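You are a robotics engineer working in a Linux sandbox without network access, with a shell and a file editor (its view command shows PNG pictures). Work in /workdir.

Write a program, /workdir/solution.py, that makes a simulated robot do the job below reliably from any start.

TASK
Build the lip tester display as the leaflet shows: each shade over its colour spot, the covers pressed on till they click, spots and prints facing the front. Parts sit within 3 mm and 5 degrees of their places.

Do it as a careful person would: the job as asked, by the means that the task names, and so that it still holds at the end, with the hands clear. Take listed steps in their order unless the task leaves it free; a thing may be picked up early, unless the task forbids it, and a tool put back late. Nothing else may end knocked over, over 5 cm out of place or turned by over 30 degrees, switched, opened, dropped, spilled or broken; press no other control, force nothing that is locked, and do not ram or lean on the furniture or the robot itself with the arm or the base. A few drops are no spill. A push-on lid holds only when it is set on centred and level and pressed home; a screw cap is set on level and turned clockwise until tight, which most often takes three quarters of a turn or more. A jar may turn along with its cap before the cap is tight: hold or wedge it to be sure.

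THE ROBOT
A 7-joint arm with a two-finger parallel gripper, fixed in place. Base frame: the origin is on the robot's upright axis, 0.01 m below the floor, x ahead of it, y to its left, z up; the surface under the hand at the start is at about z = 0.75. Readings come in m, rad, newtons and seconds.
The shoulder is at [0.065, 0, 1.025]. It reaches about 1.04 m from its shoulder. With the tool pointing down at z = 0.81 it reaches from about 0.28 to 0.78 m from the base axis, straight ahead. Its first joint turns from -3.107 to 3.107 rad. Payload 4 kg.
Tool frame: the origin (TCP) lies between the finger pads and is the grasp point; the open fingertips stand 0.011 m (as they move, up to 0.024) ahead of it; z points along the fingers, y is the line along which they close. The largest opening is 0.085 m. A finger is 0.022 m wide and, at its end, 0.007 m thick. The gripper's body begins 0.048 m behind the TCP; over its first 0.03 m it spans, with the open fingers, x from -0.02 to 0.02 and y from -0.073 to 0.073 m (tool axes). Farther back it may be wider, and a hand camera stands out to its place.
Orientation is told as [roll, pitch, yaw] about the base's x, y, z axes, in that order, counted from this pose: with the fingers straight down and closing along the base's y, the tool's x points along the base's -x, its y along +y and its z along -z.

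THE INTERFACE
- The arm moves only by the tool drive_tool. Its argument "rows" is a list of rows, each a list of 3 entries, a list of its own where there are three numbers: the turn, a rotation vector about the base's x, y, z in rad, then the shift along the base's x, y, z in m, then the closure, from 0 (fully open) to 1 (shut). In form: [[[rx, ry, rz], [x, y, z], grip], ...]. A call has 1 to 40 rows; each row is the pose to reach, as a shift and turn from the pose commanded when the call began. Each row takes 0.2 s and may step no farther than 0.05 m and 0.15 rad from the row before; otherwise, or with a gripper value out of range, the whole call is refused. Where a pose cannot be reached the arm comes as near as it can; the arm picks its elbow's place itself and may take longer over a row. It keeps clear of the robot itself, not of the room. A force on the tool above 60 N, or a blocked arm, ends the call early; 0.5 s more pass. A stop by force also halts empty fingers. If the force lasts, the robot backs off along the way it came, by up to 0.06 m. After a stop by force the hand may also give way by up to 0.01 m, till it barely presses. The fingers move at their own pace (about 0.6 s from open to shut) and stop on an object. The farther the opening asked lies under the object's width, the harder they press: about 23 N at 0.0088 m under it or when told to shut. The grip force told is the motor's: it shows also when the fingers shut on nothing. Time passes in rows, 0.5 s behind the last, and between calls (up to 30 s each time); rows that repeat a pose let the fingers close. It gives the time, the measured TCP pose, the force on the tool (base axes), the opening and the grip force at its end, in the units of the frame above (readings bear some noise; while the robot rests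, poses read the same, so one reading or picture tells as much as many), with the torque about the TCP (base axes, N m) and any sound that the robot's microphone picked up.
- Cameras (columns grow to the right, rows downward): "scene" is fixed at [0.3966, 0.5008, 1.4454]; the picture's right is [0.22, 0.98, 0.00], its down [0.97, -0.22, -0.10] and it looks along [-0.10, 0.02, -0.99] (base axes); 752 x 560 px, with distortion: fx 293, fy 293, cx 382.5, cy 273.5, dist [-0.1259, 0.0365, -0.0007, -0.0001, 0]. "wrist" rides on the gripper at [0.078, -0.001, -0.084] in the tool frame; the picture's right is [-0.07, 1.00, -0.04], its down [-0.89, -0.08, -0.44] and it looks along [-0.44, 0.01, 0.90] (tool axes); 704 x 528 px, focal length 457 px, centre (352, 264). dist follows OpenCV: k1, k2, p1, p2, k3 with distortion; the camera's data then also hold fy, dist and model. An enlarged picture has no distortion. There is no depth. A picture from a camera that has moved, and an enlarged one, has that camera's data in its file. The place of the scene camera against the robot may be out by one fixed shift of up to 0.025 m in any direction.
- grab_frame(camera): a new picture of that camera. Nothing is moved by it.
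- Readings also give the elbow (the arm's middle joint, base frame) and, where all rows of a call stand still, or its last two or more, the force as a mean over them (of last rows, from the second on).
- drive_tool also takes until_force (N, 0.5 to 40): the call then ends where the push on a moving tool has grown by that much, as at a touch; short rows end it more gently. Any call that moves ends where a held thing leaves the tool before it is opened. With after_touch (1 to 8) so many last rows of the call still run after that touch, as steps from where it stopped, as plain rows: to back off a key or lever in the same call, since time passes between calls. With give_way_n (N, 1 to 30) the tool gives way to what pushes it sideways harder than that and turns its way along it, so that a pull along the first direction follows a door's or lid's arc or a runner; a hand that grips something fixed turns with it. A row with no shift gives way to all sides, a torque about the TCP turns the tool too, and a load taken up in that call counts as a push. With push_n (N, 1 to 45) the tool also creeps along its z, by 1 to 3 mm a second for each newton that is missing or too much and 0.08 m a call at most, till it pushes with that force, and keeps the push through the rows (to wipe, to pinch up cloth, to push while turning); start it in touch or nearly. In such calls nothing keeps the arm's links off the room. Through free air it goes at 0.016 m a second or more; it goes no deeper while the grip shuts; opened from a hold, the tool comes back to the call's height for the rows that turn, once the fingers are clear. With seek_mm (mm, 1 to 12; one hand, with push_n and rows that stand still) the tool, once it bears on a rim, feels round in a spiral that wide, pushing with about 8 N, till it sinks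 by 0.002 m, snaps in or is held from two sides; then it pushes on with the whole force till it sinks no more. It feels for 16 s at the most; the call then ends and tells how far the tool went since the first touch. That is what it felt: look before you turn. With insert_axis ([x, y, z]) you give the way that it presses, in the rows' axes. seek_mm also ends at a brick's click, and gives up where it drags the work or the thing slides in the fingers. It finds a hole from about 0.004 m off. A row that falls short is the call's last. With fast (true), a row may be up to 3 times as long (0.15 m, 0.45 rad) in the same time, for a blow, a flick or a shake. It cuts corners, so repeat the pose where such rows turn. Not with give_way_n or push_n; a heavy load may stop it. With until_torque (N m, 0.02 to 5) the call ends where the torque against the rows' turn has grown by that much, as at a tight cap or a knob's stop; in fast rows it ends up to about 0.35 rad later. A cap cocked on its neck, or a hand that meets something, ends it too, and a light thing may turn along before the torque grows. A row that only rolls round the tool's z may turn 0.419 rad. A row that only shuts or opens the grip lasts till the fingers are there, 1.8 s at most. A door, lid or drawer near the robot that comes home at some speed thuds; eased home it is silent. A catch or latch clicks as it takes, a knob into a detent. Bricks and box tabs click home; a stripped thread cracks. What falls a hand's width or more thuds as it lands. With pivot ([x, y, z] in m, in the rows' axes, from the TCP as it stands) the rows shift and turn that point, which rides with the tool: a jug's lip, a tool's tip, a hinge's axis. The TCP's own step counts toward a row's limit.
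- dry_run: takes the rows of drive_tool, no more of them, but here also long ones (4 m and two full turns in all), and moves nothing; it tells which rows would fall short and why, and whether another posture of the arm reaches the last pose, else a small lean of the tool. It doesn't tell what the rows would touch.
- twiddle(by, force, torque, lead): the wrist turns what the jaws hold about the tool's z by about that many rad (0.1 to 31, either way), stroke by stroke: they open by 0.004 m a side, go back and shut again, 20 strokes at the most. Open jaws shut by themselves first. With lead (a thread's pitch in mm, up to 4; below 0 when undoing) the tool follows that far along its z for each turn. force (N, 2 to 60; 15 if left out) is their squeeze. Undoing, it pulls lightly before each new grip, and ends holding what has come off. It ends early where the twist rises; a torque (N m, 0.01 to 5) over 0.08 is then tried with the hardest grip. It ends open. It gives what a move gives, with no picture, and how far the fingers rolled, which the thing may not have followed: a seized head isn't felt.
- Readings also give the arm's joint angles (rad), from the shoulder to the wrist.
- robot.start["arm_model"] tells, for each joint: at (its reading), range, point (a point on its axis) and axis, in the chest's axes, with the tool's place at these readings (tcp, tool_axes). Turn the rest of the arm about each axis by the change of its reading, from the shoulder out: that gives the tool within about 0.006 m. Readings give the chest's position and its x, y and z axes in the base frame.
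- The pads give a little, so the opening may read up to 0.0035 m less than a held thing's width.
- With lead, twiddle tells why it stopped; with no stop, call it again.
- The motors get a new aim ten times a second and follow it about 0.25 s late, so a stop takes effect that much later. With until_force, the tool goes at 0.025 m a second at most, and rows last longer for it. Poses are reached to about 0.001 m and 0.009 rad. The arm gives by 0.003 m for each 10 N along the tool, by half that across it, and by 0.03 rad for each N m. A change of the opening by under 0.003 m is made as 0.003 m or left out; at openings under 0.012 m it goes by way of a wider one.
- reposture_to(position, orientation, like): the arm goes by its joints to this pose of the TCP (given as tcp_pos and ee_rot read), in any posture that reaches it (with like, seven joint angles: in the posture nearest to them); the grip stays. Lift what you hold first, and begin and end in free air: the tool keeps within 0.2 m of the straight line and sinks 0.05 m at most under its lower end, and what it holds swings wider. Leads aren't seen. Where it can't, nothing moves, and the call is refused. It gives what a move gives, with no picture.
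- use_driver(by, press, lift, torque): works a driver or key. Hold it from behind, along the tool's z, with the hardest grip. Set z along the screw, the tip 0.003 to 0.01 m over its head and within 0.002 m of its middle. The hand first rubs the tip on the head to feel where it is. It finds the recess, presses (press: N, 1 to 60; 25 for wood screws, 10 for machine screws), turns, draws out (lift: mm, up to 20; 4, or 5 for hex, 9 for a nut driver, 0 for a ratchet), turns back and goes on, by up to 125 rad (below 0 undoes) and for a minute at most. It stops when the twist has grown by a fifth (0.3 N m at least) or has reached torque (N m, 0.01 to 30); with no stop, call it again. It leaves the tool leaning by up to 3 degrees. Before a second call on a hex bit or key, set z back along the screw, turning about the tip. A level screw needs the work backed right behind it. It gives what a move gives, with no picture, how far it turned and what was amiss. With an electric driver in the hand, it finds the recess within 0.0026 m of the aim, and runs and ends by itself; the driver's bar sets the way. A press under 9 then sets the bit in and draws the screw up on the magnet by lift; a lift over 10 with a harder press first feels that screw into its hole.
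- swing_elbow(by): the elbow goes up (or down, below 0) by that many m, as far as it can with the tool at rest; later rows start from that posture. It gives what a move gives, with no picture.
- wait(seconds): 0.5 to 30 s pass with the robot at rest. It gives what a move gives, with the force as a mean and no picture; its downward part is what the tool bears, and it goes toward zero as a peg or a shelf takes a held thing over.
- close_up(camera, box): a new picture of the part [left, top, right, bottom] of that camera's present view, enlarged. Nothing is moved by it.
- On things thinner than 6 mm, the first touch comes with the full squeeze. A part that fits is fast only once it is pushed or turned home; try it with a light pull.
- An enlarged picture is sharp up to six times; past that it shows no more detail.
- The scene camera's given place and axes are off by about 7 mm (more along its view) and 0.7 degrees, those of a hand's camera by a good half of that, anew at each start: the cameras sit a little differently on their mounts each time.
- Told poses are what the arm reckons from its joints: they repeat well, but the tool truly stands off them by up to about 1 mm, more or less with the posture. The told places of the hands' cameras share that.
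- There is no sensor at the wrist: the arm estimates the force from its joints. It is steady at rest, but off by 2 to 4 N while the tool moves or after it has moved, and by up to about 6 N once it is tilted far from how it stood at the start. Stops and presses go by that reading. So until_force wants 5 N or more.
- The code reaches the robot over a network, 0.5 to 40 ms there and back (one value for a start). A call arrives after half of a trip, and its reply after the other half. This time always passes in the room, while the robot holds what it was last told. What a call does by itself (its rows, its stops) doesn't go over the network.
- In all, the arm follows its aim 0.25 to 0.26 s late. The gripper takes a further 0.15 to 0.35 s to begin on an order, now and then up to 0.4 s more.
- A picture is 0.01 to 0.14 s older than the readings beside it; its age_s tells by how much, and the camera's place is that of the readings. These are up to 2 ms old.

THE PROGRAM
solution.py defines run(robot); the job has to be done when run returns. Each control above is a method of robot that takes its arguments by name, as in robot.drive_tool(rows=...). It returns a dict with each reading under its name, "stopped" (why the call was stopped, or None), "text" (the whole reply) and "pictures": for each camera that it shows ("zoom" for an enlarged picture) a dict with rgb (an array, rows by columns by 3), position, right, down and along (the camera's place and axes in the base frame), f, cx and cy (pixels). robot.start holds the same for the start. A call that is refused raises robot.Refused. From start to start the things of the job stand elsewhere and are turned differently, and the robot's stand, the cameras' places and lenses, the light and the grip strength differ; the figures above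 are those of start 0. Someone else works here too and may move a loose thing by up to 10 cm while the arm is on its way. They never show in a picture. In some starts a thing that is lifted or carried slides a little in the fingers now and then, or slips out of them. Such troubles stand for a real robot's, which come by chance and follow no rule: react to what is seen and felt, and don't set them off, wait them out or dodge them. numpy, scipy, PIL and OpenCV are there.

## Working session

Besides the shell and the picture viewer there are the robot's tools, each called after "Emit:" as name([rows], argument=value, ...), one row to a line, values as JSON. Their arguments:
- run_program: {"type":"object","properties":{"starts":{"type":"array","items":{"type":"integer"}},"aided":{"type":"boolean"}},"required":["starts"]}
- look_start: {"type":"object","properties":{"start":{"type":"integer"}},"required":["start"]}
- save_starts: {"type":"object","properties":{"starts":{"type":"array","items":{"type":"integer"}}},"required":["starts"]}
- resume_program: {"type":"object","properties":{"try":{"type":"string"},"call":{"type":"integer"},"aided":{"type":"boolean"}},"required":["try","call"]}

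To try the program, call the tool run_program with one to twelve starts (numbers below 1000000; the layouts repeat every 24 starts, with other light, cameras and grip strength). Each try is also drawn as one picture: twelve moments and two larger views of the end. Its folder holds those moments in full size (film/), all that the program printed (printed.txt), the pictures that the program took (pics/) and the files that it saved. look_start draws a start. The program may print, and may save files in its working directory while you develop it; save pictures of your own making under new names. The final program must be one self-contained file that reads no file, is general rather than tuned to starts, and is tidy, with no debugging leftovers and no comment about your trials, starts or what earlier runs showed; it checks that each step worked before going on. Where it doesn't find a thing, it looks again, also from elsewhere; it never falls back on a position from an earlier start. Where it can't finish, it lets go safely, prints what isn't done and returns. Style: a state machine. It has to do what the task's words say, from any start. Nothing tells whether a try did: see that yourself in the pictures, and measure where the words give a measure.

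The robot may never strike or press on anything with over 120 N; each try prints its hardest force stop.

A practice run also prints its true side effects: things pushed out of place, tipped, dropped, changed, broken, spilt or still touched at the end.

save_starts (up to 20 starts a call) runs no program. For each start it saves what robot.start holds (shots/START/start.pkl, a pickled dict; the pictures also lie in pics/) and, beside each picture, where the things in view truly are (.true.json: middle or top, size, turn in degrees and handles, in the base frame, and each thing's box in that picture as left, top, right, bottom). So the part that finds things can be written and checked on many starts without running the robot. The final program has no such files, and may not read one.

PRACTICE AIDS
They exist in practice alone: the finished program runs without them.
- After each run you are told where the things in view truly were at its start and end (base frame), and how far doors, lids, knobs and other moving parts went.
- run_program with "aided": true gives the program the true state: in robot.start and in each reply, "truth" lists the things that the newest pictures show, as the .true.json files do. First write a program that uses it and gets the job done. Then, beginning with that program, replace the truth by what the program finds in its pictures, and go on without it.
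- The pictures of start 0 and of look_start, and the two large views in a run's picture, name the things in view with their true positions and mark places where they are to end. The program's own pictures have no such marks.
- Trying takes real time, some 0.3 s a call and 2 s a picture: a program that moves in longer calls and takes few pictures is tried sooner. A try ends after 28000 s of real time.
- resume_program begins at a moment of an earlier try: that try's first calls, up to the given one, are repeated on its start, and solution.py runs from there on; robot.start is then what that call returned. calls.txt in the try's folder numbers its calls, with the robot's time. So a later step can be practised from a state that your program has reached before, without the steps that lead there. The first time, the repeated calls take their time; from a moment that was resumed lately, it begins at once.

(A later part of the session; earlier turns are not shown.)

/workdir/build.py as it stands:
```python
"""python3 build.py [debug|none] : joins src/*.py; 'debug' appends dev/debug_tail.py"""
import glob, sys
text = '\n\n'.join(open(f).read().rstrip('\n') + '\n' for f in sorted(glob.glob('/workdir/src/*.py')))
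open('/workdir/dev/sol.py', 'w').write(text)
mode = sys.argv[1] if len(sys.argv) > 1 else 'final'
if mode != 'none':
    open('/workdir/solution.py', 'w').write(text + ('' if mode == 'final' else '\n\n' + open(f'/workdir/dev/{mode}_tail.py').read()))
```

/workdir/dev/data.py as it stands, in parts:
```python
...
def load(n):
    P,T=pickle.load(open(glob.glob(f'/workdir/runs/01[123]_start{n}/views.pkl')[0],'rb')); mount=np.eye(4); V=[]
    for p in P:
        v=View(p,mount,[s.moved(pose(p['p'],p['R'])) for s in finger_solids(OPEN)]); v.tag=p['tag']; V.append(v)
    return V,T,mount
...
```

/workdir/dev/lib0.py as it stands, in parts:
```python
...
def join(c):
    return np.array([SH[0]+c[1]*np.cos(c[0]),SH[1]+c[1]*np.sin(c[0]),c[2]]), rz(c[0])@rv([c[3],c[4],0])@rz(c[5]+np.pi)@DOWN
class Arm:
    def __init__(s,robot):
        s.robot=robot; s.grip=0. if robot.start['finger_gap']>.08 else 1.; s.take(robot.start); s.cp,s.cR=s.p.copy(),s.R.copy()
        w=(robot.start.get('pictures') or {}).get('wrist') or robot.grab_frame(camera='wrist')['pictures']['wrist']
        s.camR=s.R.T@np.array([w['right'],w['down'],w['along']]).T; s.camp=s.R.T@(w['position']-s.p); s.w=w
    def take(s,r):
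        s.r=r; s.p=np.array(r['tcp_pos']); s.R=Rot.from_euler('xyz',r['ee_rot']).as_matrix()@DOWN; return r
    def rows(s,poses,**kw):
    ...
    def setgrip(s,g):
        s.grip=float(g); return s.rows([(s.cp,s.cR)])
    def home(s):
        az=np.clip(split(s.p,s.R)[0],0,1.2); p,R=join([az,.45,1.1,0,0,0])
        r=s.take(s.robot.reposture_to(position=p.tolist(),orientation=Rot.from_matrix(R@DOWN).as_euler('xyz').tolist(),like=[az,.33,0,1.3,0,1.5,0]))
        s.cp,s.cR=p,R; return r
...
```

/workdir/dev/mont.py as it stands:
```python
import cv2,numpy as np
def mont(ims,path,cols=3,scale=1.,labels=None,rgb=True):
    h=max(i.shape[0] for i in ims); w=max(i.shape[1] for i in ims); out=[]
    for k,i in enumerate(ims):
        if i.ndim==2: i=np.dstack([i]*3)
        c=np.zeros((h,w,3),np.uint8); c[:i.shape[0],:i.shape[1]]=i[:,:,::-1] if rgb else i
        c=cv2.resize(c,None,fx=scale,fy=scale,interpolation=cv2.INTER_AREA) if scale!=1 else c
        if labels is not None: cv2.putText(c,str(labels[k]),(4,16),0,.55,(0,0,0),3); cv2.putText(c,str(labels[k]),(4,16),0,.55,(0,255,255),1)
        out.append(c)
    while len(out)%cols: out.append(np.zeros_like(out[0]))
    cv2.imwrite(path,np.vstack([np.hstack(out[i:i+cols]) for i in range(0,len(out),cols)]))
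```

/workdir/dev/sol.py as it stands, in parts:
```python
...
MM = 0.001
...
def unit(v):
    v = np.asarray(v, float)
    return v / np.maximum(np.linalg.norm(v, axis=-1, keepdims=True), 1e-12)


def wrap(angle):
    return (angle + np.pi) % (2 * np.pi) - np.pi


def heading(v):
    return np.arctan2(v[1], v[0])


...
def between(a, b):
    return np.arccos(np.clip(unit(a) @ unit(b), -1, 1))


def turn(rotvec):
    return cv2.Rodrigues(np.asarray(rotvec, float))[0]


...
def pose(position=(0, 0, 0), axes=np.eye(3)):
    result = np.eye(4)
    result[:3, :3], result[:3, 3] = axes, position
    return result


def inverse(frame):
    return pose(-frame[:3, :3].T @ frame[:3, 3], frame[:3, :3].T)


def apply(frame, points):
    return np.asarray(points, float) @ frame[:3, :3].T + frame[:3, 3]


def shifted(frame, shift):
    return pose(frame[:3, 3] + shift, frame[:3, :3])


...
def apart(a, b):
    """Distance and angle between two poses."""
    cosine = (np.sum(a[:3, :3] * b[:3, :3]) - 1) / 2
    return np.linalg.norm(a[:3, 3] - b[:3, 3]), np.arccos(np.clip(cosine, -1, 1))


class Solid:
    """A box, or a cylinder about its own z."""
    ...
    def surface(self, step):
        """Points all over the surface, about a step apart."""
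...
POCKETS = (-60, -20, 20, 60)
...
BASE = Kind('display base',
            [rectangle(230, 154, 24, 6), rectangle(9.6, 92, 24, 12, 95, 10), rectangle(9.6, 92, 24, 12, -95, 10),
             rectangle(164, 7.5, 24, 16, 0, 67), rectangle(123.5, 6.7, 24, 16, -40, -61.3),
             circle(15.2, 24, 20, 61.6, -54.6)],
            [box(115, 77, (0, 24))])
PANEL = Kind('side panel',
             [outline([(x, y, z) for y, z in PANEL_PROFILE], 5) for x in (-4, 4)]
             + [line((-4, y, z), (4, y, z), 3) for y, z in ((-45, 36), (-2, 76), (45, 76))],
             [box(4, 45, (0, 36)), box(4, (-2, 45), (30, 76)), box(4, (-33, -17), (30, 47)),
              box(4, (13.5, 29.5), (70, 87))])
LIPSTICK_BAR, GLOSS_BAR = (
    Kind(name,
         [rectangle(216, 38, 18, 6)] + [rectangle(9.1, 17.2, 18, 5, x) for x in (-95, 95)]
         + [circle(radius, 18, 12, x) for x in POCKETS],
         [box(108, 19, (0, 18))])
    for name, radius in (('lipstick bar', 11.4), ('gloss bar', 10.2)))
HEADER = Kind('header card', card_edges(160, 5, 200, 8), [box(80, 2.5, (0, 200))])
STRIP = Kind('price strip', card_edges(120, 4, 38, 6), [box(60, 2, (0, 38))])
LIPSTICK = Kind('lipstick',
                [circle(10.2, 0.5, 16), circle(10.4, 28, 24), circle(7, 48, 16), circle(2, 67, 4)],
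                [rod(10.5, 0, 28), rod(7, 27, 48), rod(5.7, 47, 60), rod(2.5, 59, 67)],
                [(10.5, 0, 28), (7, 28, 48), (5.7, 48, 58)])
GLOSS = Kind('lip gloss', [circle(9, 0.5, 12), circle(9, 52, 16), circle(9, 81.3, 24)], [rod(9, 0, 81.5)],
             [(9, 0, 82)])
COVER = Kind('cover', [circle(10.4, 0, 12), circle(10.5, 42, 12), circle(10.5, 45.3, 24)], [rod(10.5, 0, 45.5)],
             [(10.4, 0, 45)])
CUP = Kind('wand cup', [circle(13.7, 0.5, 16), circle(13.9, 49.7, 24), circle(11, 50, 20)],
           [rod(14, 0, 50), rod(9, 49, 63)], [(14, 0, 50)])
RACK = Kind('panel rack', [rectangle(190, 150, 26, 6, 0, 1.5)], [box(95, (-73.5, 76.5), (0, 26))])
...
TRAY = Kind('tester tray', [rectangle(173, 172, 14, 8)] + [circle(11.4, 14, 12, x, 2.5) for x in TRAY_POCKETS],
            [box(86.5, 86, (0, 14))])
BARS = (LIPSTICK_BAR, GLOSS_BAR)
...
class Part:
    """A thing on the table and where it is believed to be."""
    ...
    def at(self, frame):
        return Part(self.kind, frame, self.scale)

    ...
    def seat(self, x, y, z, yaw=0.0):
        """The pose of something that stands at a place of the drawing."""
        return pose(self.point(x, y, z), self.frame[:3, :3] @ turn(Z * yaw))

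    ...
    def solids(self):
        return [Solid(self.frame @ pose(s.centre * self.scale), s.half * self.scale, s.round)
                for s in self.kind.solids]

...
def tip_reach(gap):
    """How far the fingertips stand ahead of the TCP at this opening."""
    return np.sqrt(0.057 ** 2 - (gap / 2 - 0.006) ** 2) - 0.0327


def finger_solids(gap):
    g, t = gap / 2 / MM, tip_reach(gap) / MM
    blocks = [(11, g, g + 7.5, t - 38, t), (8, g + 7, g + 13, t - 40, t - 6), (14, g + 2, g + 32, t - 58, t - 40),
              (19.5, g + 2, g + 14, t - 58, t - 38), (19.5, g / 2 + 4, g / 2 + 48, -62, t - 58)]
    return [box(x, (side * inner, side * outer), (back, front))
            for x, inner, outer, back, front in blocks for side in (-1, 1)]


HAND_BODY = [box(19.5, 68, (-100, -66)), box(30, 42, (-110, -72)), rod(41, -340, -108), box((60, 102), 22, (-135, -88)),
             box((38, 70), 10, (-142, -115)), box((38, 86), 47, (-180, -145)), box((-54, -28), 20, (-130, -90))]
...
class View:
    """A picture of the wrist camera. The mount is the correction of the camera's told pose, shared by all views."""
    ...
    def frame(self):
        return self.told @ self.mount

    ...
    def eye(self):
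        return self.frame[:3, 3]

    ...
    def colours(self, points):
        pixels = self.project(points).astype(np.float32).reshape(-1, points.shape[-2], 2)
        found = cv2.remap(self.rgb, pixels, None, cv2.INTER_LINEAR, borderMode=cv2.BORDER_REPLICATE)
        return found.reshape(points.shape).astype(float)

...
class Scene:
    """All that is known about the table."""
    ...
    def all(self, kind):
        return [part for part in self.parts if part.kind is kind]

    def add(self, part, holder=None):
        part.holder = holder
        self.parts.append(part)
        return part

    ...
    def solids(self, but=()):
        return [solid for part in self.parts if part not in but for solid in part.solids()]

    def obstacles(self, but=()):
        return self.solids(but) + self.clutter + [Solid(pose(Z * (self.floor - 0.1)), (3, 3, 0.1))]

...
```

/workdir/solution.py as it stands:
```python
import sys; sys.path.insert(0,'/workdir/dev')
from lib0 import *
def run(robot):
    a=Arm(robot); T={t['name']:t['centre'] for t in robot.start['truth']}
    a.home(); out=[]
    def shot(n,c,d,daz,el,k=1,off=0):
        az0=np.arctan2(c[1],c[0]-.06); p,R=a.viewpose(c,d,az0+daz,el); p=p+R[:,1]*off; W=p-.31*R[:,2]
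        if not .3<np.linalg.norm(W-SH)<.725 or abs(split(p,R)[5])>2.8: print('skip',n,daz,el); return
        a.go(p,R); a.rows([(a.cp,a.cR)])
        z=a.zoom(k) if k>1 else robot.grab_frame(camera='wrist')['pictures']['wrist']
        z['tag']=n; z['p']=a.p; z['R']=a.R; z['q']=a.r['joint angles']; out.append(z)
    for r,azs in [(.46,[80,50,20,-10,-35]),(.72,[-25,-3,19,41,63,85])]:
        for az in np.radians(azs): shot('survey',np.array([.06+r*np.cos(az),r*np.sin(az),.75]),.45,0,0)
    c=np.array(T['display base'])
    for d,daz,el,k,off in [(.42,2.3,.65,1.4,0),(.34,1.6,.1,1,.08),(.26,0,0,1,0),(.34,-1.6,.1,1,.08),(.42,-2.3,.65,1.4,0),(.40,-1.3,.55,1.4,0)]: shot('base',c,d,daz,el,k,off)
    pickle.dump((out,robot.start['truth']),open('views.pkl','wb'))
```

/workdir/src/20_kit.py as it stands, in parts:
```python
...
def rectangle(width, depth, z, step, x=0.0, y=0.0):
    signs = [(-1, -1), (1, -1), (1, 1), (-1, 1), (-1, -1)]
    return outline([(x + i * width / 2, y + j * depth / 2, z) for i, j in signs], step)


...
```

```bash
cd /workdir && cat > src/50_plan.py <<'E'
# ---------------------------------------------------------------- reach and room

SHOULDER = np.array([0.06, 0.0, 1.025])
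UPPER_ARM, FOREARM, HAND_LENGTH = 0.421, 0.314, 0.31
DOWN = np.diag([-1.0, 1.0, -1.0])
LOOSE_HEIGHT = 0.1


def turns(rotvecs):
    return Rotation.from_rotvec(rotvecs).as_matrix()


def stances_of(frames):
    """Tool poses as the wrist's bearing, radius and height from the shoulder, the tool's lean (2) and its twist."""
    wrist = frames[:, :3, 3] - HAND_LENGTH * frames[:, :3, 2] - SHOULDER
    bearing = heading(wrist.T)
    local = turns(-np.outer(bearing, Z)) @ frames[:, :3, :3]
    lean = unit(np.cross(-Z, local[:, :, 2])) * np.arccos(np.clip(-local[:, 2:, 2], -1, 1))
    twist = heading((turns(-lean) @ local)[:, :, 0].T)
    return np.c_[bearing, np.hypot(wrist[:, 0], wrist[:, 1]), wrist[:, 2], lean[:, :2], twist]


def frames_of(stances):
    frames, bearing = np.tile(np.eye(4), (len(stances), 1, 1)), turns(stances[:, :1] * Z)
    frames[:, :3, :3] = bearing @ turns(stances[:, 3:] * [1, 1, 0]) @ turns((stances[:, 5:] + np.pi) * Z) @ DOWN
    frames[:, :3, 3] = (SHOULDER + bearing[:, :, 0] * stances[:, 1:2] + stances[:, 2:3] * Z
                        + HAND_LENGTH * frames[:, :3, 2])
    return frames


def forearms(frames):
    """The wrists' places and the forearms' directions, with the elbow up."""
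    wrist = frames[:, :3, 3] - HAND_LENGTH * frames[:, :3, 2]
    span, out = np.linalg.norm(wrist - SHOULDER, axis=1, keepdims=True), unit(wrist - SHOULDER)
    cosine = np.clip((FOREARM ** 2 + span ** 2 - UPPER_ARM ** 2) / (2 * FOREARM * span), -1, 1)
    return wrist, cosine * out - np.sqrt(1 - cosine ** 2) * unit(Z - out[:, 2:] * out)


def strain(frames):
    """How near to its limits the arm comes at each pose: 0 is at ease, infinity is out of reach."""
    bearing, radius, height, _, _, twist = stances_of(frames).T
    forearm = forearms(frames)[1]
    in_tool = np.einsum('nij,ni->nj', frames[:, :3, :3], forearm)
    sideways = np.c_[-np.sin(bearing), np.cos(bearing), 0 * bearing]
    roll = np.arctan2((frames[:, :3, 2] * sideways).sum(1), (frames[:, :3, 2] * np.cross(sideways, forearm)).sum(1))
    bend = np.arccos(np.clip(in_tool[:, 2], -1, 1))
    last_joint = twist + wrap(heading(in_tool.T) - twist)
    limits = [(np.hypot(radius, height), 0.685, 0.724), (radius, 0.28, 0.2), (height, -0.02, -0.12),
              (np.abs(bearing), 1.45, 1.85), (bend, 1.7, 1.95), (bend, 0.4, 0.12), (np.abs(roll), 0.7, 1.9),
              (np.abs(last_joint), 2.1, 2.8)]
    excess = np.array([np.maximum((value - easy) / (limit - easy), 0) for value, easy, limit in limits])
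    return np.where(excess.max(0) > 1, np.inf, (excess ** 2).sum(0) + 0.05 * np.abs(twist))


class Hand:
    """Points all over the hand at one opening, with the solids that it holds, in the tool frame."""

    def __init__(self, gap, held=()):
        fingers = finger_solids(gap)
        groups = [(fingers[:4], 0.005, 0.0), (fingers[4:], 0.008, 0.002), (HAND_BODY, 0.012, 0.006), (held, 0.008, 0.0)]
        pieces = [(solid, solid.surface(step), margin) for solids, step, margin in groups for solid in solids]
        self.centres = np.array([solid.centre for solid, _, _ in pieces])
        self.radii = np.array([solid.radius + margin for solid, _, margin in pieces])
        self.points = np.vstack([points for _, points, _ in pieces])
        self.piece = np.repeat(np.arange(len(pieces)), [len(points) for _, points, _ in pieces])
        self.margins = np.array([margin for _, _, margin in pieces])[self.piece]

    def lowest(self, frame):
        return apply(frame, self.points)[:, 2].min()

    def room(self, frames, solids, enough):
        """How far hand and forearm keep from the solids at each pose, counted up to what is enough."""
        axes, origins = frames[:, :3, :3].transpose(0, 2, 1), frames[:, None, :3, 3]
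        wrist, forearm = forearms(frames)
        arm = wrist[:, None] - forearm[:, None] * np.linspace(0, 0.25, 6)[:, None]
        balls = np.hstack([arm, self.centres @ axes + origins])
        points, room = self.points @ axes + origins, np.full(len(frames), enough)
        for solid in solids:
            distance = solid.distance(balls)
            room = np.minimum(room, distance[:, :6].min(1) - 0.065)
            near = (distance[:, 6:] - self.radii < room[:, None]) & (room[:, None] > -0.005)
            if near.any():
                which, point = np.nonzero(near[:, self.piece])
                np.minimum.at(room, which, solid.distance(points[which, point]) - self.margins[point])
        return room


def rows_along(stances, pace):
    """Poses a row apart through the stances, with a gentle start and end."""
    fine = np.vstack([np.linspace(a, b, 20) for a, b in zip(stances, stances[1:])])
    frames = frames_of(fine)
    steps = [max(np.divide(apart(a, b), (0.044, 0.13))) / pace for a, b in zip(frames, frames[1:])]
    progress = np.r_[0, np.cumsum(steps)]
    count = int(progress[-1]) + 3
    speed = np.minimum(np.minimum(np.arange(count), np.arange(count)[::-1]) + 1, 3)
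    marks = np.cumsum(speed) / speed.sum() * progress[-1]
    return frames_of(np.array([np.interp(marks, progress, column) for column in fine.T]).T)


def detours(ends, lifts):
    """Ways between two stances that rise by at least the lifts: plain ones first, then ever wider ones."""
    def raised(stance, height, radius):
        height = min(height, 0.55)
        return np.r_[stance[0], min(stance[1], radius, np.sqrt(0.715 ** 2 - height ** 2)), height, stance[3:]]

    heights = ends[:, 2] + lifts
    for radius in (1.0, 0.5):
        for height in np.arange(heights.min(), 0.56, 0.04):
            yield [ends[0], *[raised(end, max(own, height), radius) for end, own in zip(ends, heights)], ends[1]]
    chance = np.random.default_rng(0)
    for spread in np.linspace(0.3, 1, 200):
        rises = [raised(end, height + chance.uniform(0, 0.2), 1.0) for end, height in zip(ends, heights)]
        middle = np.mean(rises, axis=0) + chance.normal(size=6) * [0.3, 0.12, 0.08, 0.25, 0.25, 1.0] * spread
        yield [ends[0], rises[0], raised(middle, max(middle[2], heights.max()), 1.0), rises[1], ends[1]]


def route(start, goal, hand, solids, floor):
    """Stances that lead from one pose to another in reach and clear of everything, or None."""
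    frames = np.array([start, goal])
    ends, room = stances_of(frames), hand.room(frames, solids, 0.02)
    lifts = np.maximum([floor + LOOSE_HEIGHT - hand.lowest(frame) for frame in frames], 0)
    nearby = np.linalg.norm((start - goal)[:2, 3]) < 0.03 and apart(start, goal)[1] < 0.3
    for way in itertools.chain([list(ends)] * int(nearby), detours(ends, lifts)):
        path = rows_along(way, 0.5)
        away = np.linalg.norm(path[:, None, :3, 3] - frames[:, :3, 3], axis=2)
        needed = np.minimum((room - 0.002 + 0.08 * away).min(1), 0.018)
        if np.isfinite(strain(path)[away[:, 0] > 0.02]).all() and all(
                (hand.room(path[i::3], solids, 0.02) >= needed[i::3]).all() for i in range(3)):
            return way
    return None


# ---------------------------------------------------------------- grasps

HOVER = 0.055
SPINS = np.array([pose(axes=turn(Z * angle)) for angle in np.radians(np.arange(0, 360, 15))])
TILTS = np.radians([0] + [side * tilt for tilt in (8, 16, 24, 32, 40, 48, 56, 64) for side in (-1, 1)])

# Where a kind may be held: the closing axis, the width, places (x, y), heights of the fingertips' lowest corner
# (the best first) and a cost.
HOLDS = {
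    PANEL: [(Y, 47, [(0, 21.5)], (52, 60), 0.0), (X, 8, [(0, 18)], (54, 64), 0.1)],
    HEADER: [(Y, 5, [(x, 0) for x in (0, -25, 25, -50, 50)], (170, 180), 0.0)],
    STRIP: [(Y, 4, [(x, 0) for x in (0, -20, 20, -40, 40, -50, -56)], (24, 27), 0.0)],
    LIPSTICK: [(Y, 21, [(0, 0)], (16, 18.5, 5), 0.0)],
    GLOSS: [(Y, 18, [(0, 0)], (52, 62, 36), 0.0)],
    COVER: [(Y, 21, [(0, 0)], (24, 31, 14), 0.0)],
    CUP: [(Y, 28, [(0, 0)], (28, 34, 40, 14), 0.0)],
    **{bar: [(Y, 38, [(x, 0) for x in (0, -20, 20, -40, 40, -60, 60)], (3.5,), 0.0)] for bar in BARS},
}


class Grip:
    """A pose of the tool in a part's frame, the part's width there and how awkward it is."""

    def __init__(self, frame, width, cost):
        self.frame, self.width, self.cost = frame, width, cost


def tilted_tool(closing, tilt):
    ahead = turn(closing * tilt) @ -Z
    return np.c_[np.cross(closing, ahead), closing, ahead]


def grips_on(part):
    bites = (0.01, 0.005, 0.001) if not part.upright else (0.006,) if part.kind in BARS else (0.01,)
    for axis, width, places, lows, cost in HOLDS[part.kind]:
        width, sides = width * MM * part.scale, (1,) if part.kind.tubes else (1, -1)
        for place, (rank, low), tilt, side, bite in itertools.product(places, enumerate(lows), TILTS, sides, bites):
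            axes = tilted_tool(axis * side, tilt)
            pad = np.r_[place, low] * MM * part.scale + Z * (bite * np.cos(tilt) + 0.011 * abs(np.sin(tilt)))
            yield Grip(pose(pad - axes[:, 2] * (tip_reach(width) - bite), axes), width,
                       cost + 0.2 * rank + abs(tilt) + tilt ** 2 + (place[0] / 50) ** 2 + 20 * (bites[0] - bite))


def ease(frames):
    """The strain of going straight down to each pose."""
    return np.maximum(strain(frames), strain(pose(Z * HOVER) @ frames))


def best_pose(frames, hand, solids):
    """The least awkward of the poses, and its cost."""
    costs = ease(frames)
    reached = np.isfinite(costs)
    if reached.any():
        room = hand.room(frames[reached], solids, 0.003)
        around = hand.room(pose(Z * 0.008) @ frames[reached], solids, 0.01)
        costs[reached] += np.where(room < 0.0008, np.inf, (1 - room / 0.003) ** 2 + (1 - around / 0.01) ** 2)
    return frames[costs.argmin()], costs.min()


def poses_for(kind, frame, grip):
    """The tool's poses with a grip on a part that stands in a frame. A round part may be turned about its axis."""
    return frame @ (SPINS if kind.tubes else SPINS[:1]) @ grip.frame


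def opening_at(frame, width, solids):
    """The widest opening about a part at which the fingers keep clear."""
    gaps = [width + extra for extra in (0.016, 0.012, 0.009, 0.006)]
    rooms = [Hand(gap).room(shifted(frame, Z * 0.002)[None], solids, 0.004)[0] for gap in gaps]
    return next(gap for gap, room in zip(gaps, rooms) if room >= min(max(rooms) - 0.0003, (gap - width) / 3))


class Transfer:
    """A way to take a part to a seat."""

    def __init__(self, part, grip, pick, place, cost):
        self.part, self.grip, self.pick, self.place, self.cost = part, grip, pick, place, cost

    def hand(self):
        return Hand(self.grip.width, self.part.at(inverse(self.grip.frame)).solids())


def plan_transfer(part, seat, solids, floor):
    """The least awkward transfer of a part to a seat among the solids, or None."""
    grips = list(grips_on(part))
    poses = np.array([[poses_for(part.kind, frame, grip) for frame in (part.frame, seat)] for grip in grips])
    bounds = ease(poses.reshape(-1, 4, 4)).reshape(poses.shape[:3]).min(2).sum(1) + [grip.cost for grip in grips]
    hands, found = {width: Hand(width + 0.006) for width in {grip.width for grip in grips}}, []
    for index in np.argsort(bounds):
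        if bounds[index] >= min([transfer.cost + 0.3 for transfer in found], default=np.inf):
            break
        grip, hand = grips[index], hands[grips[index].width]
        if hand.room(poses[index, 0, :1], part.solids(), 0.003)[0] > 0.001:
            pick, cost = best_pose(poses[index, 0], hand, solids)
            place, further = best_pose(poses[index, 1], hand, solids) if np.isfinite(cost) else (None, np.inf)
            if np.isfinite(further):
                found.append(Transfer(part, grip, pick, place, grip.cost + cost + further))
    for transfer in sorted(found, key=lambda transfer: transfer.cost)[:6]:
        if route(shifted(transfer.pick, Z * HOVER), shifted(transfer.place, Z * HOVER), transfer.hand(), solids, floor):
            return transfer
    return None
E
python3 build.py none; cd dev; cat > t12.py <<'E'
from data import *
import sol
K={k.name:k for k in vars(sol).values() if isinstance(k,Kind)}
def scene(n):
    P,C=pickle.load(open(f'/tmp/sc{n}.pkl','rb')); s=pickle.load(open('big.pkl','rb'))[n][2]
    T=pickle.load(open(glob.glob(f'/workdir/runs/01[123]_start{n}/views.pkl')[0],'rb'))[1]
    sc=Scene(Part(BASE,P[0][1],s))
    for nm,f in P[1:]:
        if K[nm] in (TRAY,COVER): sc.add(Part(K[nm],f,s))
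    for t in T:
        k={'stepped side panel':PANEL,'matt lipstick':LIPSTICK,'sealed lip gloss':GLOSS}.get(t['name'],K.get(t['name']))
        if k and k is not BASE: sc.add(Part(k,pose(np.r_[t['centre'][:2],sc.floor+(.005*s if k in(PANEL,GLOSS,HEADER,STRIP) else 0)],turn(Z*np.radians(t['yaw']))),s))
    sc.add(Part(RACK,sc.all(STRIP)[0].seat(0,56.5,-5),s))
    sc.clutter=[Solid(*c) for c in C]; return sc
if __name__=='__main__':
  for n in map(int,sys.argv[1:]):
    sc=scene(n); b=sc.base; o=f'{n-24}'; t0=time.time()
    def do(tag,parts,seat):
        global o
        pl=[t for t in [plan_transfer(p,seat,sc.obstacles([p]),sc.floor) for p in parts] if t]
        t=min(pl,key=lambda t:t.cost) if pl else None
        o+=f' {tag}'+('XXX' if t is None else '%.1f'%t.cost+('/%d'%round(np.degrees(between(t.grip.frame[:3,2],-Z))) if t.cost>1 else ''))
        p=t.part if t else parts[0]; p.frame=seat; return p
    far=lambda S:sorted(S,key=lambda f:-np.linalg.norm((f[:3,3]-SHOULDER)[:2]))
    L=sc.all(PANEL)
    for s in far([b.seat(x,10,8) for x in(-95,95)]): L.remove(do('P',L,s))
    w=do('B',sc.all(LIPSTICK_BAR),b.seat(0,-15,44)); g=do('',sc.all(GLOSS_BAR),b.seat(0,31.5,84))
    for i,(p,s) in enumerate(zip(sc.all(LIPSTICK),far([w.seat(x,0,5) for x in POCKETS]))): do('L'*(i==0),[p],s)
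    for i,(p,s) in enumerate(zip(sc.all(GLOSS),far([g.seat(x,0,5) for x in POCKETS]))): do('G'*(i==0),[p],s)
    L=sc.all(COVER)
    for i,s in enumerate(far([w.seat(x,0,33) for x in POCKETS])):
        if L: L.remove(do('C'*(i==0),L,s))
        else: sc.add(Part(COVER,s,sc.scale))
    do('U',sc.all(CUP),b.seat(61.6,-54.6,8)); do('S',sc.all(STRIP),b.seat(-40,-61.3,8)); do('H',sc.all(HEADER),b.seat(0,67,8))
    print(o,'t%d'%(time.time()-t0),flush=True)
E
export OMP_NUM_THREADS=1; (python3 t12.py $(seq 24 35) > /tmp/o1 2>&1 &  python3 t12.py $(seq 36 47) > /tmp/o2 2>&1; wait); cat /tmp/o1 /tmp/o2
```

```text
0 P0.9 P1.0/24 B0.1 0.1 LXXX 0.9 1.0/8 0.9 G0.0 0.0 0.0 0.1 C0.1 0.4 0.4 0.3 UXXX SXXX H3.0/56 t11
1 P0.6 P1.3/24 B0.1 0.2 L0.2 0.6 0.9 0.6 G0.2 0.0 0.0 0.0 C0.2 0.4 0.4 2.1/48 U0.2 SXXX HXXX t7
2 P0.8 P1.0 B0.1 0.1 L0.0 0.6 0.6 0.7 G0.0 0.2 0.0 0.1 C0.0 0.4 0.4 0.2 U0.3 SXXX H3.7/64 t8
3 P0.7 P0.9 B0.1 0.1 L0.1 0.7 0.7 1.1/8 G0.0 0.1 0.0 0.0 C0.1 XXX U0.1 S1.4/24 H0.5 t5
4 P1.1/8 P2.2/16 B0.1 0.4 L0.1 0.7 0.7 0.7 G0.0 0.0 0.0 0.0 C0.1 0.7 3.3/56 4.2/64 U0.5 S3.1/0 HXXX t7
5 P0.6 P1.5/24 B0.1 0.3 L0.4 0.7 0.7 0.7 G0.2 0.2 0.1 0.2 C0.4 0.7 0.7 0.4 U0.2 SXXX HXXX t8
6 P1.3/32 P1.4/24 B0.4 0.2 L0.0 0.7 0.7 0.6 G0.0 0.0 0.0 0.1 C0.1 0.5 0.5 XXX U0.1 SXXX HXXX t5
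7 P0.5 P0.7 B0.1 0.1 L0.0 0.6 0.6 0.6 G0.0 0.0 0.0 0.0 C0.1 0.4 1.9/40 XXX U0.6 SXXX HXXX t15
8 P0.6 P1.1/24 B0.2 0.1 L0.0 0.8 0.6 0.5 G0.0 0.0 0.0 0.0 C0.0 XXX XXX U0.8 SXXX HXXX t6
9 PXXX P0.7 B0.4 0.3 L0.2 0.7 0.7 0.6 G0.4 0.2 0.0 0.0 C0.3 0.6 0.6 3.0/56 U0.2 SXXX H2.8/48 t14
10 P0.6 P1.0 B0.1 0.1 L0.5 0.6 0.6 0.6 G0.0 0.0 0.2 0.0 C0.1 0.4 0.4 2.3/48 U0.4 S2.2/8 HXXX t7
11 P0.5 P0.9 B0.4 0.2 L0.4 0.6 0.6 0.6 G0.0 0.0 0.0 0.0 C0.0 0.4 0.3 2.4/56 U0.8 S2.1/8 HXXX t19
12 P0.7 P1.6/32 B0.1 0.2 L0.1 0.6 0.6 0.6 G0.0 0.0 0.1 0.0 C0.1 0.5 0.5 XXX U0.2 SXXX HXXX t6
13 P1.3/0 P0.8 B0.1 0.1 L0.1 0.7 0.6 0.7 G0.2 0.0 0.0 0.0 C0.1 0.5 0.5 U0.3 S2.5/8 H1.8/32 t10
14 P1.0 P0.9 B0.8 0.3 L0.1 0.6 0.6 0.6 G0.0 0.0 0.0 0.0 C0.1 0.5 0.5 0.3 U0.7 SXXX H0.8 t8
15 P0.3 P0.8 B0.2 0.2 L0.0 0.7 0.6 0.6 G0.0 0.0 0.0 0.0 C0.0 0.5 2.3/48 XXX U0.2 S1.5/8 H0.5 t13
16 P0.6 P0.8 B0.7 0.4 L0.1 0.8 0.8 0.9 G0.0 0.0 0.0 0.0 C0.1 XXX U0.3 SXXX H2.0/40 t5
17 P2.1/32 P0.9 B0.3 0.2 L0.1 0.8 0.8 0.8 G0.1 0.0 0.0 0.0 C0.1 0.8 0.9 3.4/64 U0.2 SXXX HXXX t7
18 P0.8 P0.2 B0.1 0.1 L0.1 0.7 0.6 0.6 G0.0 0.0 0.1 0.0 C0.1 0.6 0.5 U0.9 S1.6/8 H0.5 t8
19 P0.9 PXXX B0.8 1.8/0 LXXX 1.3/8 1.0/8 1.0 G0.4 0.3 0.2 0.2 CXXX 1.8/8 1.2/8 UXXX SXXX HXXX t7
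20 P0.3 P1.4/16 B0.2 0.0 L0.1 0.7 0.9 0.7 G0.0 0.0 0.0 0.0 C0.1 0.7 0.7 U0.2 SXXX H1.0 t6
21 P0.6 PXXX B0.7 0.2 L0.1 0.7 0.6 0.7 G0.1 0.2 0.0 0.2 C0.1 0.5 0.6 0.3 U0.2 S1.6/8 HXXX t7
22 P0.7 P0.9 B0.1 0.1 L0.0 0.2 0.7 XXX G0.0 0.0 0.0 0.0 C0.1 0.1 0.7 2.8/48 U0.9 S1.7/8 H1.4/32 t9
23 P0.6 P0.7 B1.1/32 0.1 L1.3/32 0.6 0.6 0.6 G0.2 0.0 0.0 0.2 C0.2 0.4 0.4 2.8/64 U0.9 S1.5/16 H0.4 t7
```

```bash
cd /workdir/dev; cat >> data.py <<'E'
def why(sc,part,seat):
    from collections import Counter
    c=Counter(); solids=sc.obstacles([part]); hands={}
    for g in grips_on(part):
        h=hands.get(g.width) or hands.setdefault(g.width,Hand(g.width+.006)); r=[]
        if h.room(poses_for(part.kind,part.frame,g)[:1],part.solids(),.003)[0]<=.001: c['own']+=1; continue
        for f in (part.frame,seat):
            P=poses_for(part.kind,f,g); e=ease(P)
            if not np.isfinite(e).any(): r.append('reach'); continue
            P=P[np.isfinite(e)]; rm=h.room(P,solids,.003)
            if rm.max()>=.0008: r.append('ok'); continue
            P=P[rm.argmax()][None]
            r.append(min([(h.room(P,p.solids(),.003)[0],p.kind.name) for p in sc.parts if p is not part]+[(h.room(P,sc.clutter,.003)[0],'clutter'),(h.room(P,solids[-1:],.003)[0],'table')])[1])
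        c['/'.join(r)]+=1
    return dict(c.most_common(7))
E
sed -i "s/^        p=t.part if t else parts\[0\]; p.frame=seat/        if not t and len(sys.argv)<12: print('  ',n-24,parts[0].kind.name,why(sc,parts[0],seat))\n        p=t.part if t else parts[0]; p.frame=seat/" t12.py; python3 t12.py 24 31 33 43 46 35
```

```text
   0 lipstick {'ok/gloss bar': 31, 'reach/gloss bar': 8, 'reach/ok': 6, 'table/gloss bar': 6}
   0 wand cup {'ok/cover': 28, 'ok/lip gloss': 19, 'ok/gloss bar': 14, 'table/panel rack': 4, 'ok/ok': 2, 'ok/panel rack': 1}
   0 price strip {'ok/cover': 128, 'reach/cover': 82, 'reach/ok': 70, 'gloss bar/reach': 60, 'lip gloss/reach': 48, 'reach/lipstick bar': 41, 'ok/reach': 26}
0 P0.9 P1.0/24 B0.1 0.1 LXXX 0.9 1.0/8 0.9 G0.0 0.0 0.0 0.1 C0.1 0.4 0.4 0.3 UXXX SXXX H3.0/56 t17
   7 cover {'reach/ok': 63, 'display base/ok': 31, 'lipstick bar/ok': 28, 'table/ok': 28, 'cover/ok': 3}
   7 price strip {'ok/cover': 185, 'reach/cover': 98, 'reach/ok': 64, 'reach/lipstick bar': 38, 'lipstick bar/cover': 17, 'cover/cover': 14, 'reach/reach': 12}
   7 header card {'reach/ok': 202, 'ok/reach': 73, 'own': 40, 'reach/reach': 16, 'ok/ok': 7, 'lip gloss/reach': 2}
7 P0.5 P0.7 B0.1 0.1 L0.0 0.6 0.6 0.6 G0.0 0.0 0.0 0.0 C0.1 0.4 1.9/40 XXX U0.6 SXXX HXXX t21
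   9 side panel {'reach/ok': 50, 'reach/reach': 32, 'header card/reach': 28, 'ok/reach': 24, 'reach/lip gloss': 2}
   9 price strip {'reach/reach': 112, 'ok/reach': 107, 'reach/cover': 98, 'ok/cover': 60, 'reach/ok': 44, 'lip gloss/reach': 38, 'panel rack/reach': 6}
9 PXXX P0.7 B0.4 0.3 L0.2 0.7 0.7 0.6 G0.4 0.2 0.0 0.0 C0.3 0.6 0.6 3.0/56 U0.2 SXXX H2.8/48 t17
   19 side panel {'reach/ok': 68, 'reach/reach': 55, 'ok/reach': 9, 'reach/cover': 4}
   19 lipstick {'ok/gloss bar': 34, 'ok/reach': 7, 'reach/gloss bar': 6, 'table/lipstick bar': 2, 'ok/lipstick bar': 1, 'table/gloss bar': 1}
   19 cover {'ok/lip gloss': 36, 'ok/reach': 9, 'gloss bar/lip gloss': 2, 'ok/gloss bar': 1, 'tester tray/lip gloss': 1, 'cover/lip gloss': 1, 'table/lip gloss': 1}
   19 wand cup {'ok/lip gloss': 29, 'ok/cover': 19, 'ok/reach': 12, 'table/lip gloss': 2, 'table/gloss bar': 2, 'ok/gloss bar': 2, 'reach/table': 1}
   19 price strip {'reach/reach': 310, 'reach/ok': 60, 'reach/cover': 56, 'reach/lipstick bar': 34, 'reach/tester tray': 16}
   19 header card {'reach/ok': 172, 'reach/reach': 144, 'own': 24}
19 P0.9 PXXX B0.8 1.8/0 LXXX 1.3/8 1.0/8 1.0 G0.4 0.3 0.2 0.2 CXXX 1.8/8 1.2/8 UXXX SXXX HXXX t13
   22 lipstick {'ok/gloss bar': 27, 'ok/lipstick': 10, 'lipstick/lipstick': 2, 'gloss bar/lipstick': 2, 'reach/lipstick': 2, 'table/gloss bar': 2, 'reach/gloss bar': 2}
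22 P0.7 P0.9 B0.1 0.1 L0.0 0.2 0.7 XXX G0.0 0.0 0.0 0.0 C0.1 0.1 0.7 2.8/48 U0.9 S1.7/8 H1.4/32 t11
   11 header card {'reach/ok': 216, 'ok/ok': 48, 'own': 44, 'ok/reach': 32}
11 P0.5 P0.9 B0.4 0.2 L0.4 0.6 0.6 0.6 G0.0 0.0 0.0 0.0 C0.0 0.4 0.3 2.4/56 U0.8 S2.1/8 HXXX t21
```

```bash
cd /workdir; ls runs/010_start18 runs/010_start18/pics | head -40; ls dev; cd dev; python3 - <<'E'
import glob,cv2
from mont import mont
F=sorted(glob.glob('/workdir/runs/010_start18/pics/*zoom*.png'))
mont([cv2.imread(f) for f in F],'/tmp/a.png',3,.7,rgb=False)
E
```

```text
runs/010_start18:
calls.txt
film
film.png
pics
printed.txt
solution.py

runs/010_start18/pics:
129_wrist.json
129_wrist.png
132_zoom.json
132_zoom.png
144_zoom.json
144_zoom.png
151_zoom.json
151_zoom.png
157_wrist.json
157_wrist.png
159_wrist.json
159_wrist.png
__pycache__
big.pkl
data.py
exp0.py
lib0.py
mont.py
mt18.npy
sol.py
t1.py
t10.py
t11.py
t12.py
t2.py
t3.py
t4.py
t5.py
t6.py
t7.py
t8.py
t9.py
vis0.py
```

View /tmp/a.png

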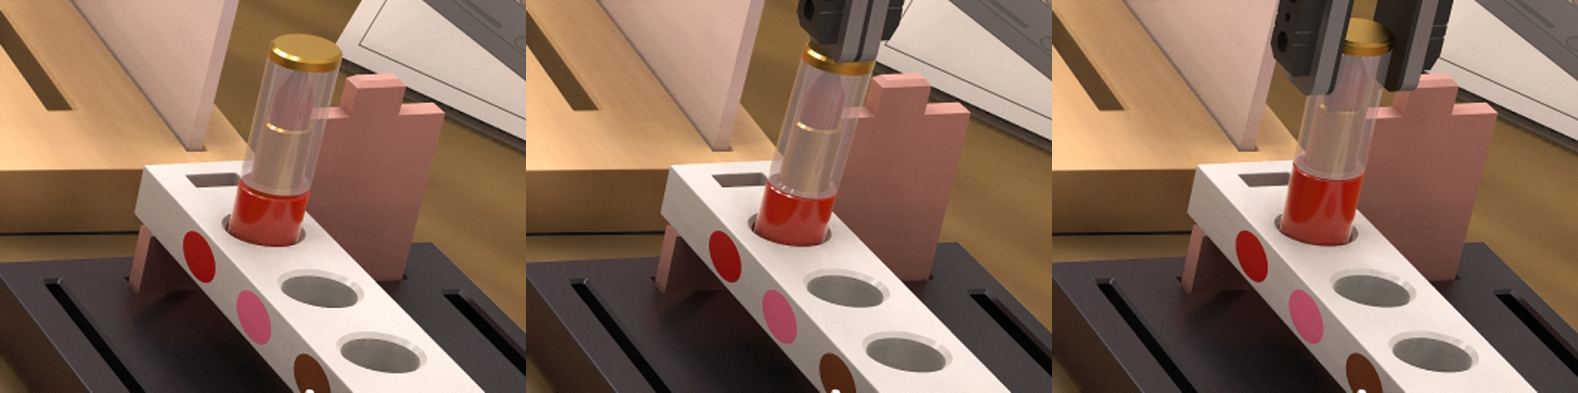

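```bash
cd /workdir; cat > solution.py <<'E'
import sys; sys.path.insert(0,'/workdir/dev')
from lib0 import *
def run(robot):
    a=Arm(robot); sc=robot.start['pictures']['scene']; a.home(); out=[]
    z=unit([.337,.5,0]); p=np.array([.3966,.5008,1.08])+z*.04
    for name,x in (('side',np.array([0,0,-1.])),('front',np.cross(z,[0,0,1.]))):
        R=np.array([x,np.cross(z,x),z]).T
        a.take(robot.reposture_to(position=p.tolist(),orientation=Rot.from_matrix(R@DOWN).as_euler('xyz').tolist())); a.cp,a.cR=p,R
        for g in (.0,.027):
            a.setgrip(1-g/.085); a.rows([(a.cp,a.cR)])
            q=p-z*.045-sc['position']; xx=np.array([q@sc['right'],q@sc['down'],q@sc['along']])
            u=cv2.projectPoints(xx[None],np.zeros(3),np.zeros(3),np.array([[sc['f'],0,sc['cx']],[0,sc['fy'],sc['cy']],[0,0,1]]),sc['dist'])[0][0,0]; k=85
            out.append((robot.close_up(camera='scene',box=[u[0]-k*1.34,u[1]-k,u[0]+k*1.34,u[1]+k])['pictures']['zoom'],a.p,a.R,a.r['finger_gap'],name))
    pickle.dump(out,open('hand.pkl','wb'))
E
```

```text
(no output)
```

Emit:
run_program(starts=[0], aided=true)

```text
start 0: the program ran to its end; ended at 35 s after 15 calls; force stops 0; side effects: none; picture: runs/014_start0/film.png
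truly, at the start (base frame, m): display base middle [0.51, 0.435, 0.762], turned 121.0 degrees; stepped side panel middle [0.404, 0.658, 0.801], turned -145.0 degrees; stepped side panel middle [0.37, 0.635, 0.801], turned -145.0 degrees; lipstick bar middle [0.259, 0.577, 0.759], turned 128.0 degrees; gloss bar middle [0.135, 0.545, 0.759], turned 124.0 degrees; header card middle [0.435, 0.681, 0.86], turned 125.0 degrees; price strip middle [0.338, 0.613, 0.775], turned -55.0 degrees; matt lipstick middle [0.822, 0.253, 0.785], turned 54.0 degrees; matt lipstick middle [0.704, 0.302, 0.785], turned -123.0 degrees; matt lipstick middle [0.61, 0.481, 0.785], turned -76.0 degrees; matt lipstick middle [0.656, 0.404, 0.785], turned -149.0 degrees; sealed lip gloss middle [0.608, 0.248, 0.798], turned -54.0 degrees; sealed lip gloss middle [0.639, 0.217, 0.798], turned -14.0 degrees; sealed lip gloss middle [0.671, 0.186, 0.798], turned -74.0 degrees; sealed lip gloss middle [0.577, 0.279, 0.798], turned -83.0 degrees; wand cup middle [0.414, 0.336, 0.783], turned 60.0 degrees
truly, at the end (base frame, m): display base middle [0.51, 0.435, 0.762], turned 121.0 degrees; stepped side panel middle [0.404, 0.658, 0.801], turned -145.0 degrees; stepped side panel middle [0.37, 0.635, 0.801], turned -145.0 degrees; lipstick bar middle [0.259, 0.577, 0.759], turned 128.0 degrees; gloss bar middle [0.135, 0.545, 0.759], turned 124.0 degrees; header card middle [0.435, 0.681, 0.86], turned 125.0 degrees; price strip middle [0.338, 0.613, 0.775], turned -55.0 degrees; matt lipstick middle [0.822, 0.253, 0.785], turned 54.0 degrees; matt lipstick middle [0.704, 0.302, 0.785], turned -123.0 degrees; matt lipstick middle [0.61, 0.481, 0.785], turned -76.0 degrees; matt lipstick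 middle [0.656, 0.404, 0.785], turned -149.0 degrees; sealed lip gloss middle [0.608, 0.248, 0.798], turned -54.0 degrees; sealed lip gloss middle [0.639, 0.217, 0.798], turned -14.0 degrees; sealed lip gloss middle [0.671, 0.186, 0.798], turned -74.0 degrees; sealed lip gloss middle [0.577, 0.279, 0.798], turned -83.0 degrees; wand cup middle [0.414, 0.336, 0.783], turned 60.0 degrees
<frozen runpy>:88: UserWarning: Gimbal lock detected. Setting third angle to zero since it is not possible to uniquely determine all angles.
```

```bash
cd /workdir/dev; cat > t13.py <<'E'
from data import *
ims=[]
for pic,p,R,g,name in pickle.load(open(sorted(glob.glob('/workdir/runs/*/hand.pkl'))[-1],'rb'))[:3]:
    v=View(pic,np.eye(4)); k=4; ax=1 if name=='side' else 0
    u,w=np.meshgrid(np.arange(-80*k,80*k)/k,np.arange(-125*k,35*k)/k); P=np.zeros(u.shape+(3,)); P[...,ax]=u; P[...,2]=w
    off=np.array(eval(sys.argv[1]))[[0,0,1][len(ims)]]; P[...,ax]+=off[0]; P[...,2]+=off[1]
    im=(255*(v.colours(apply(pose(p,R),P*MM))/255)**.55).astype(np.uint8)
    for s in finger_solids(g)+HAND_BODY:
        lo,hi=(s.centre-s.half)/MM,(s.centre+s.half)/MM
        if hi[ax]>0: cv2.rectangle(im,(int((max(lo[ax],0)+80)*k),int((lo[2]+125)*k)),(int((hi[ax]+80)*k),int((hi[2]+125)*k)),(0,255,0),1)
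    for t in range(-120,35,10): cv2.putText(im,str(t),(0,(t+125)*k+4),0,.4,(255,0,0))
    for t in range(-70,80,10): cv2.putText(im,str(t),((t+80)*k-8,635),0,.4,(255,0,0))
    ims.append(im)
mont(ims,'/tmp/a.png',3)
E
python3 t13.py "[[0,0],[0,0]]"
```

```text
(no output)
```

View /tmp/a.png

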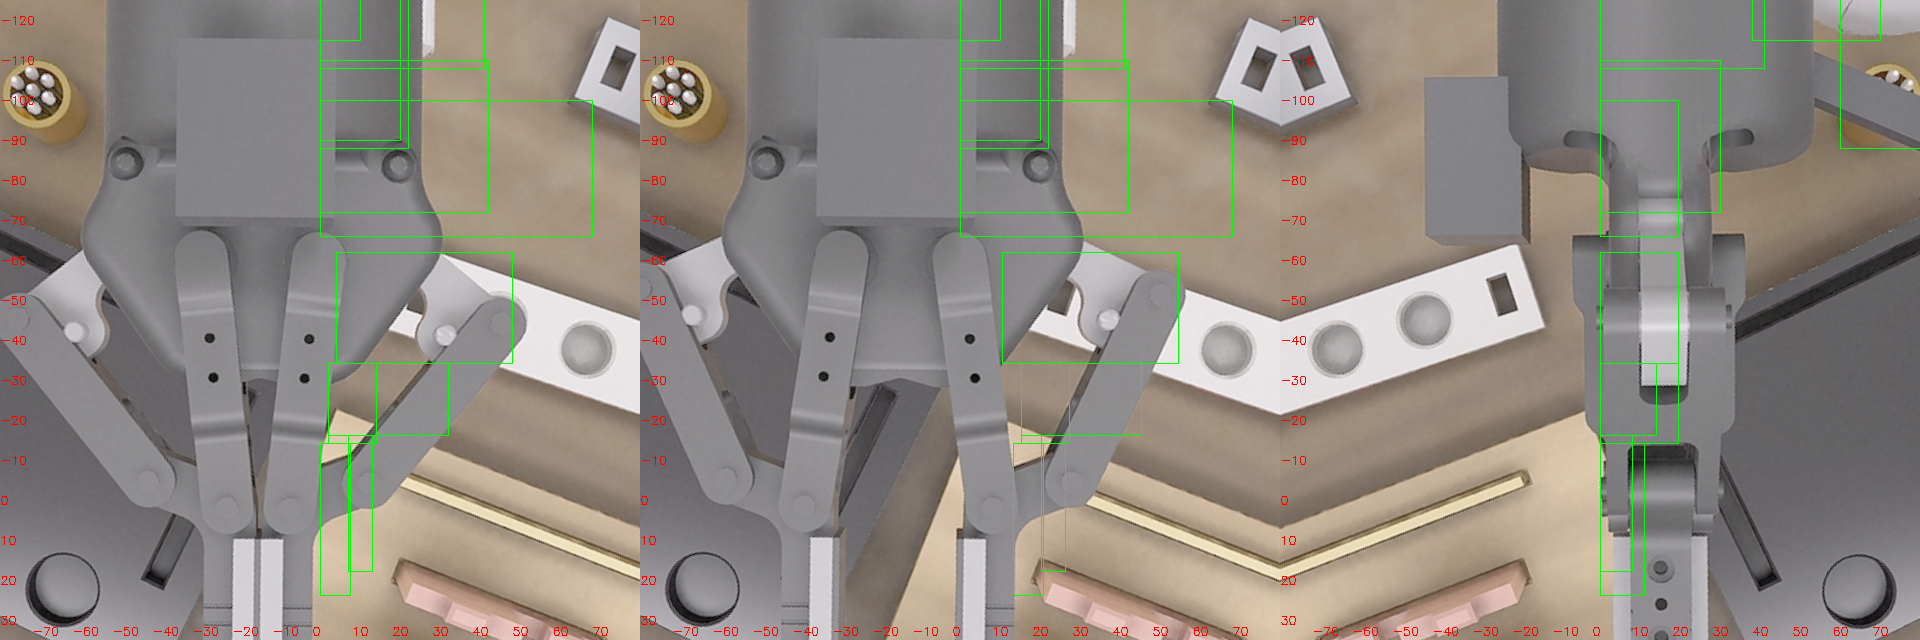

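```bash
cd /workdir/dev; python3 t13.py "[[-15.3,23.5],[15,22.5]]"
```

```text
(no output)
```

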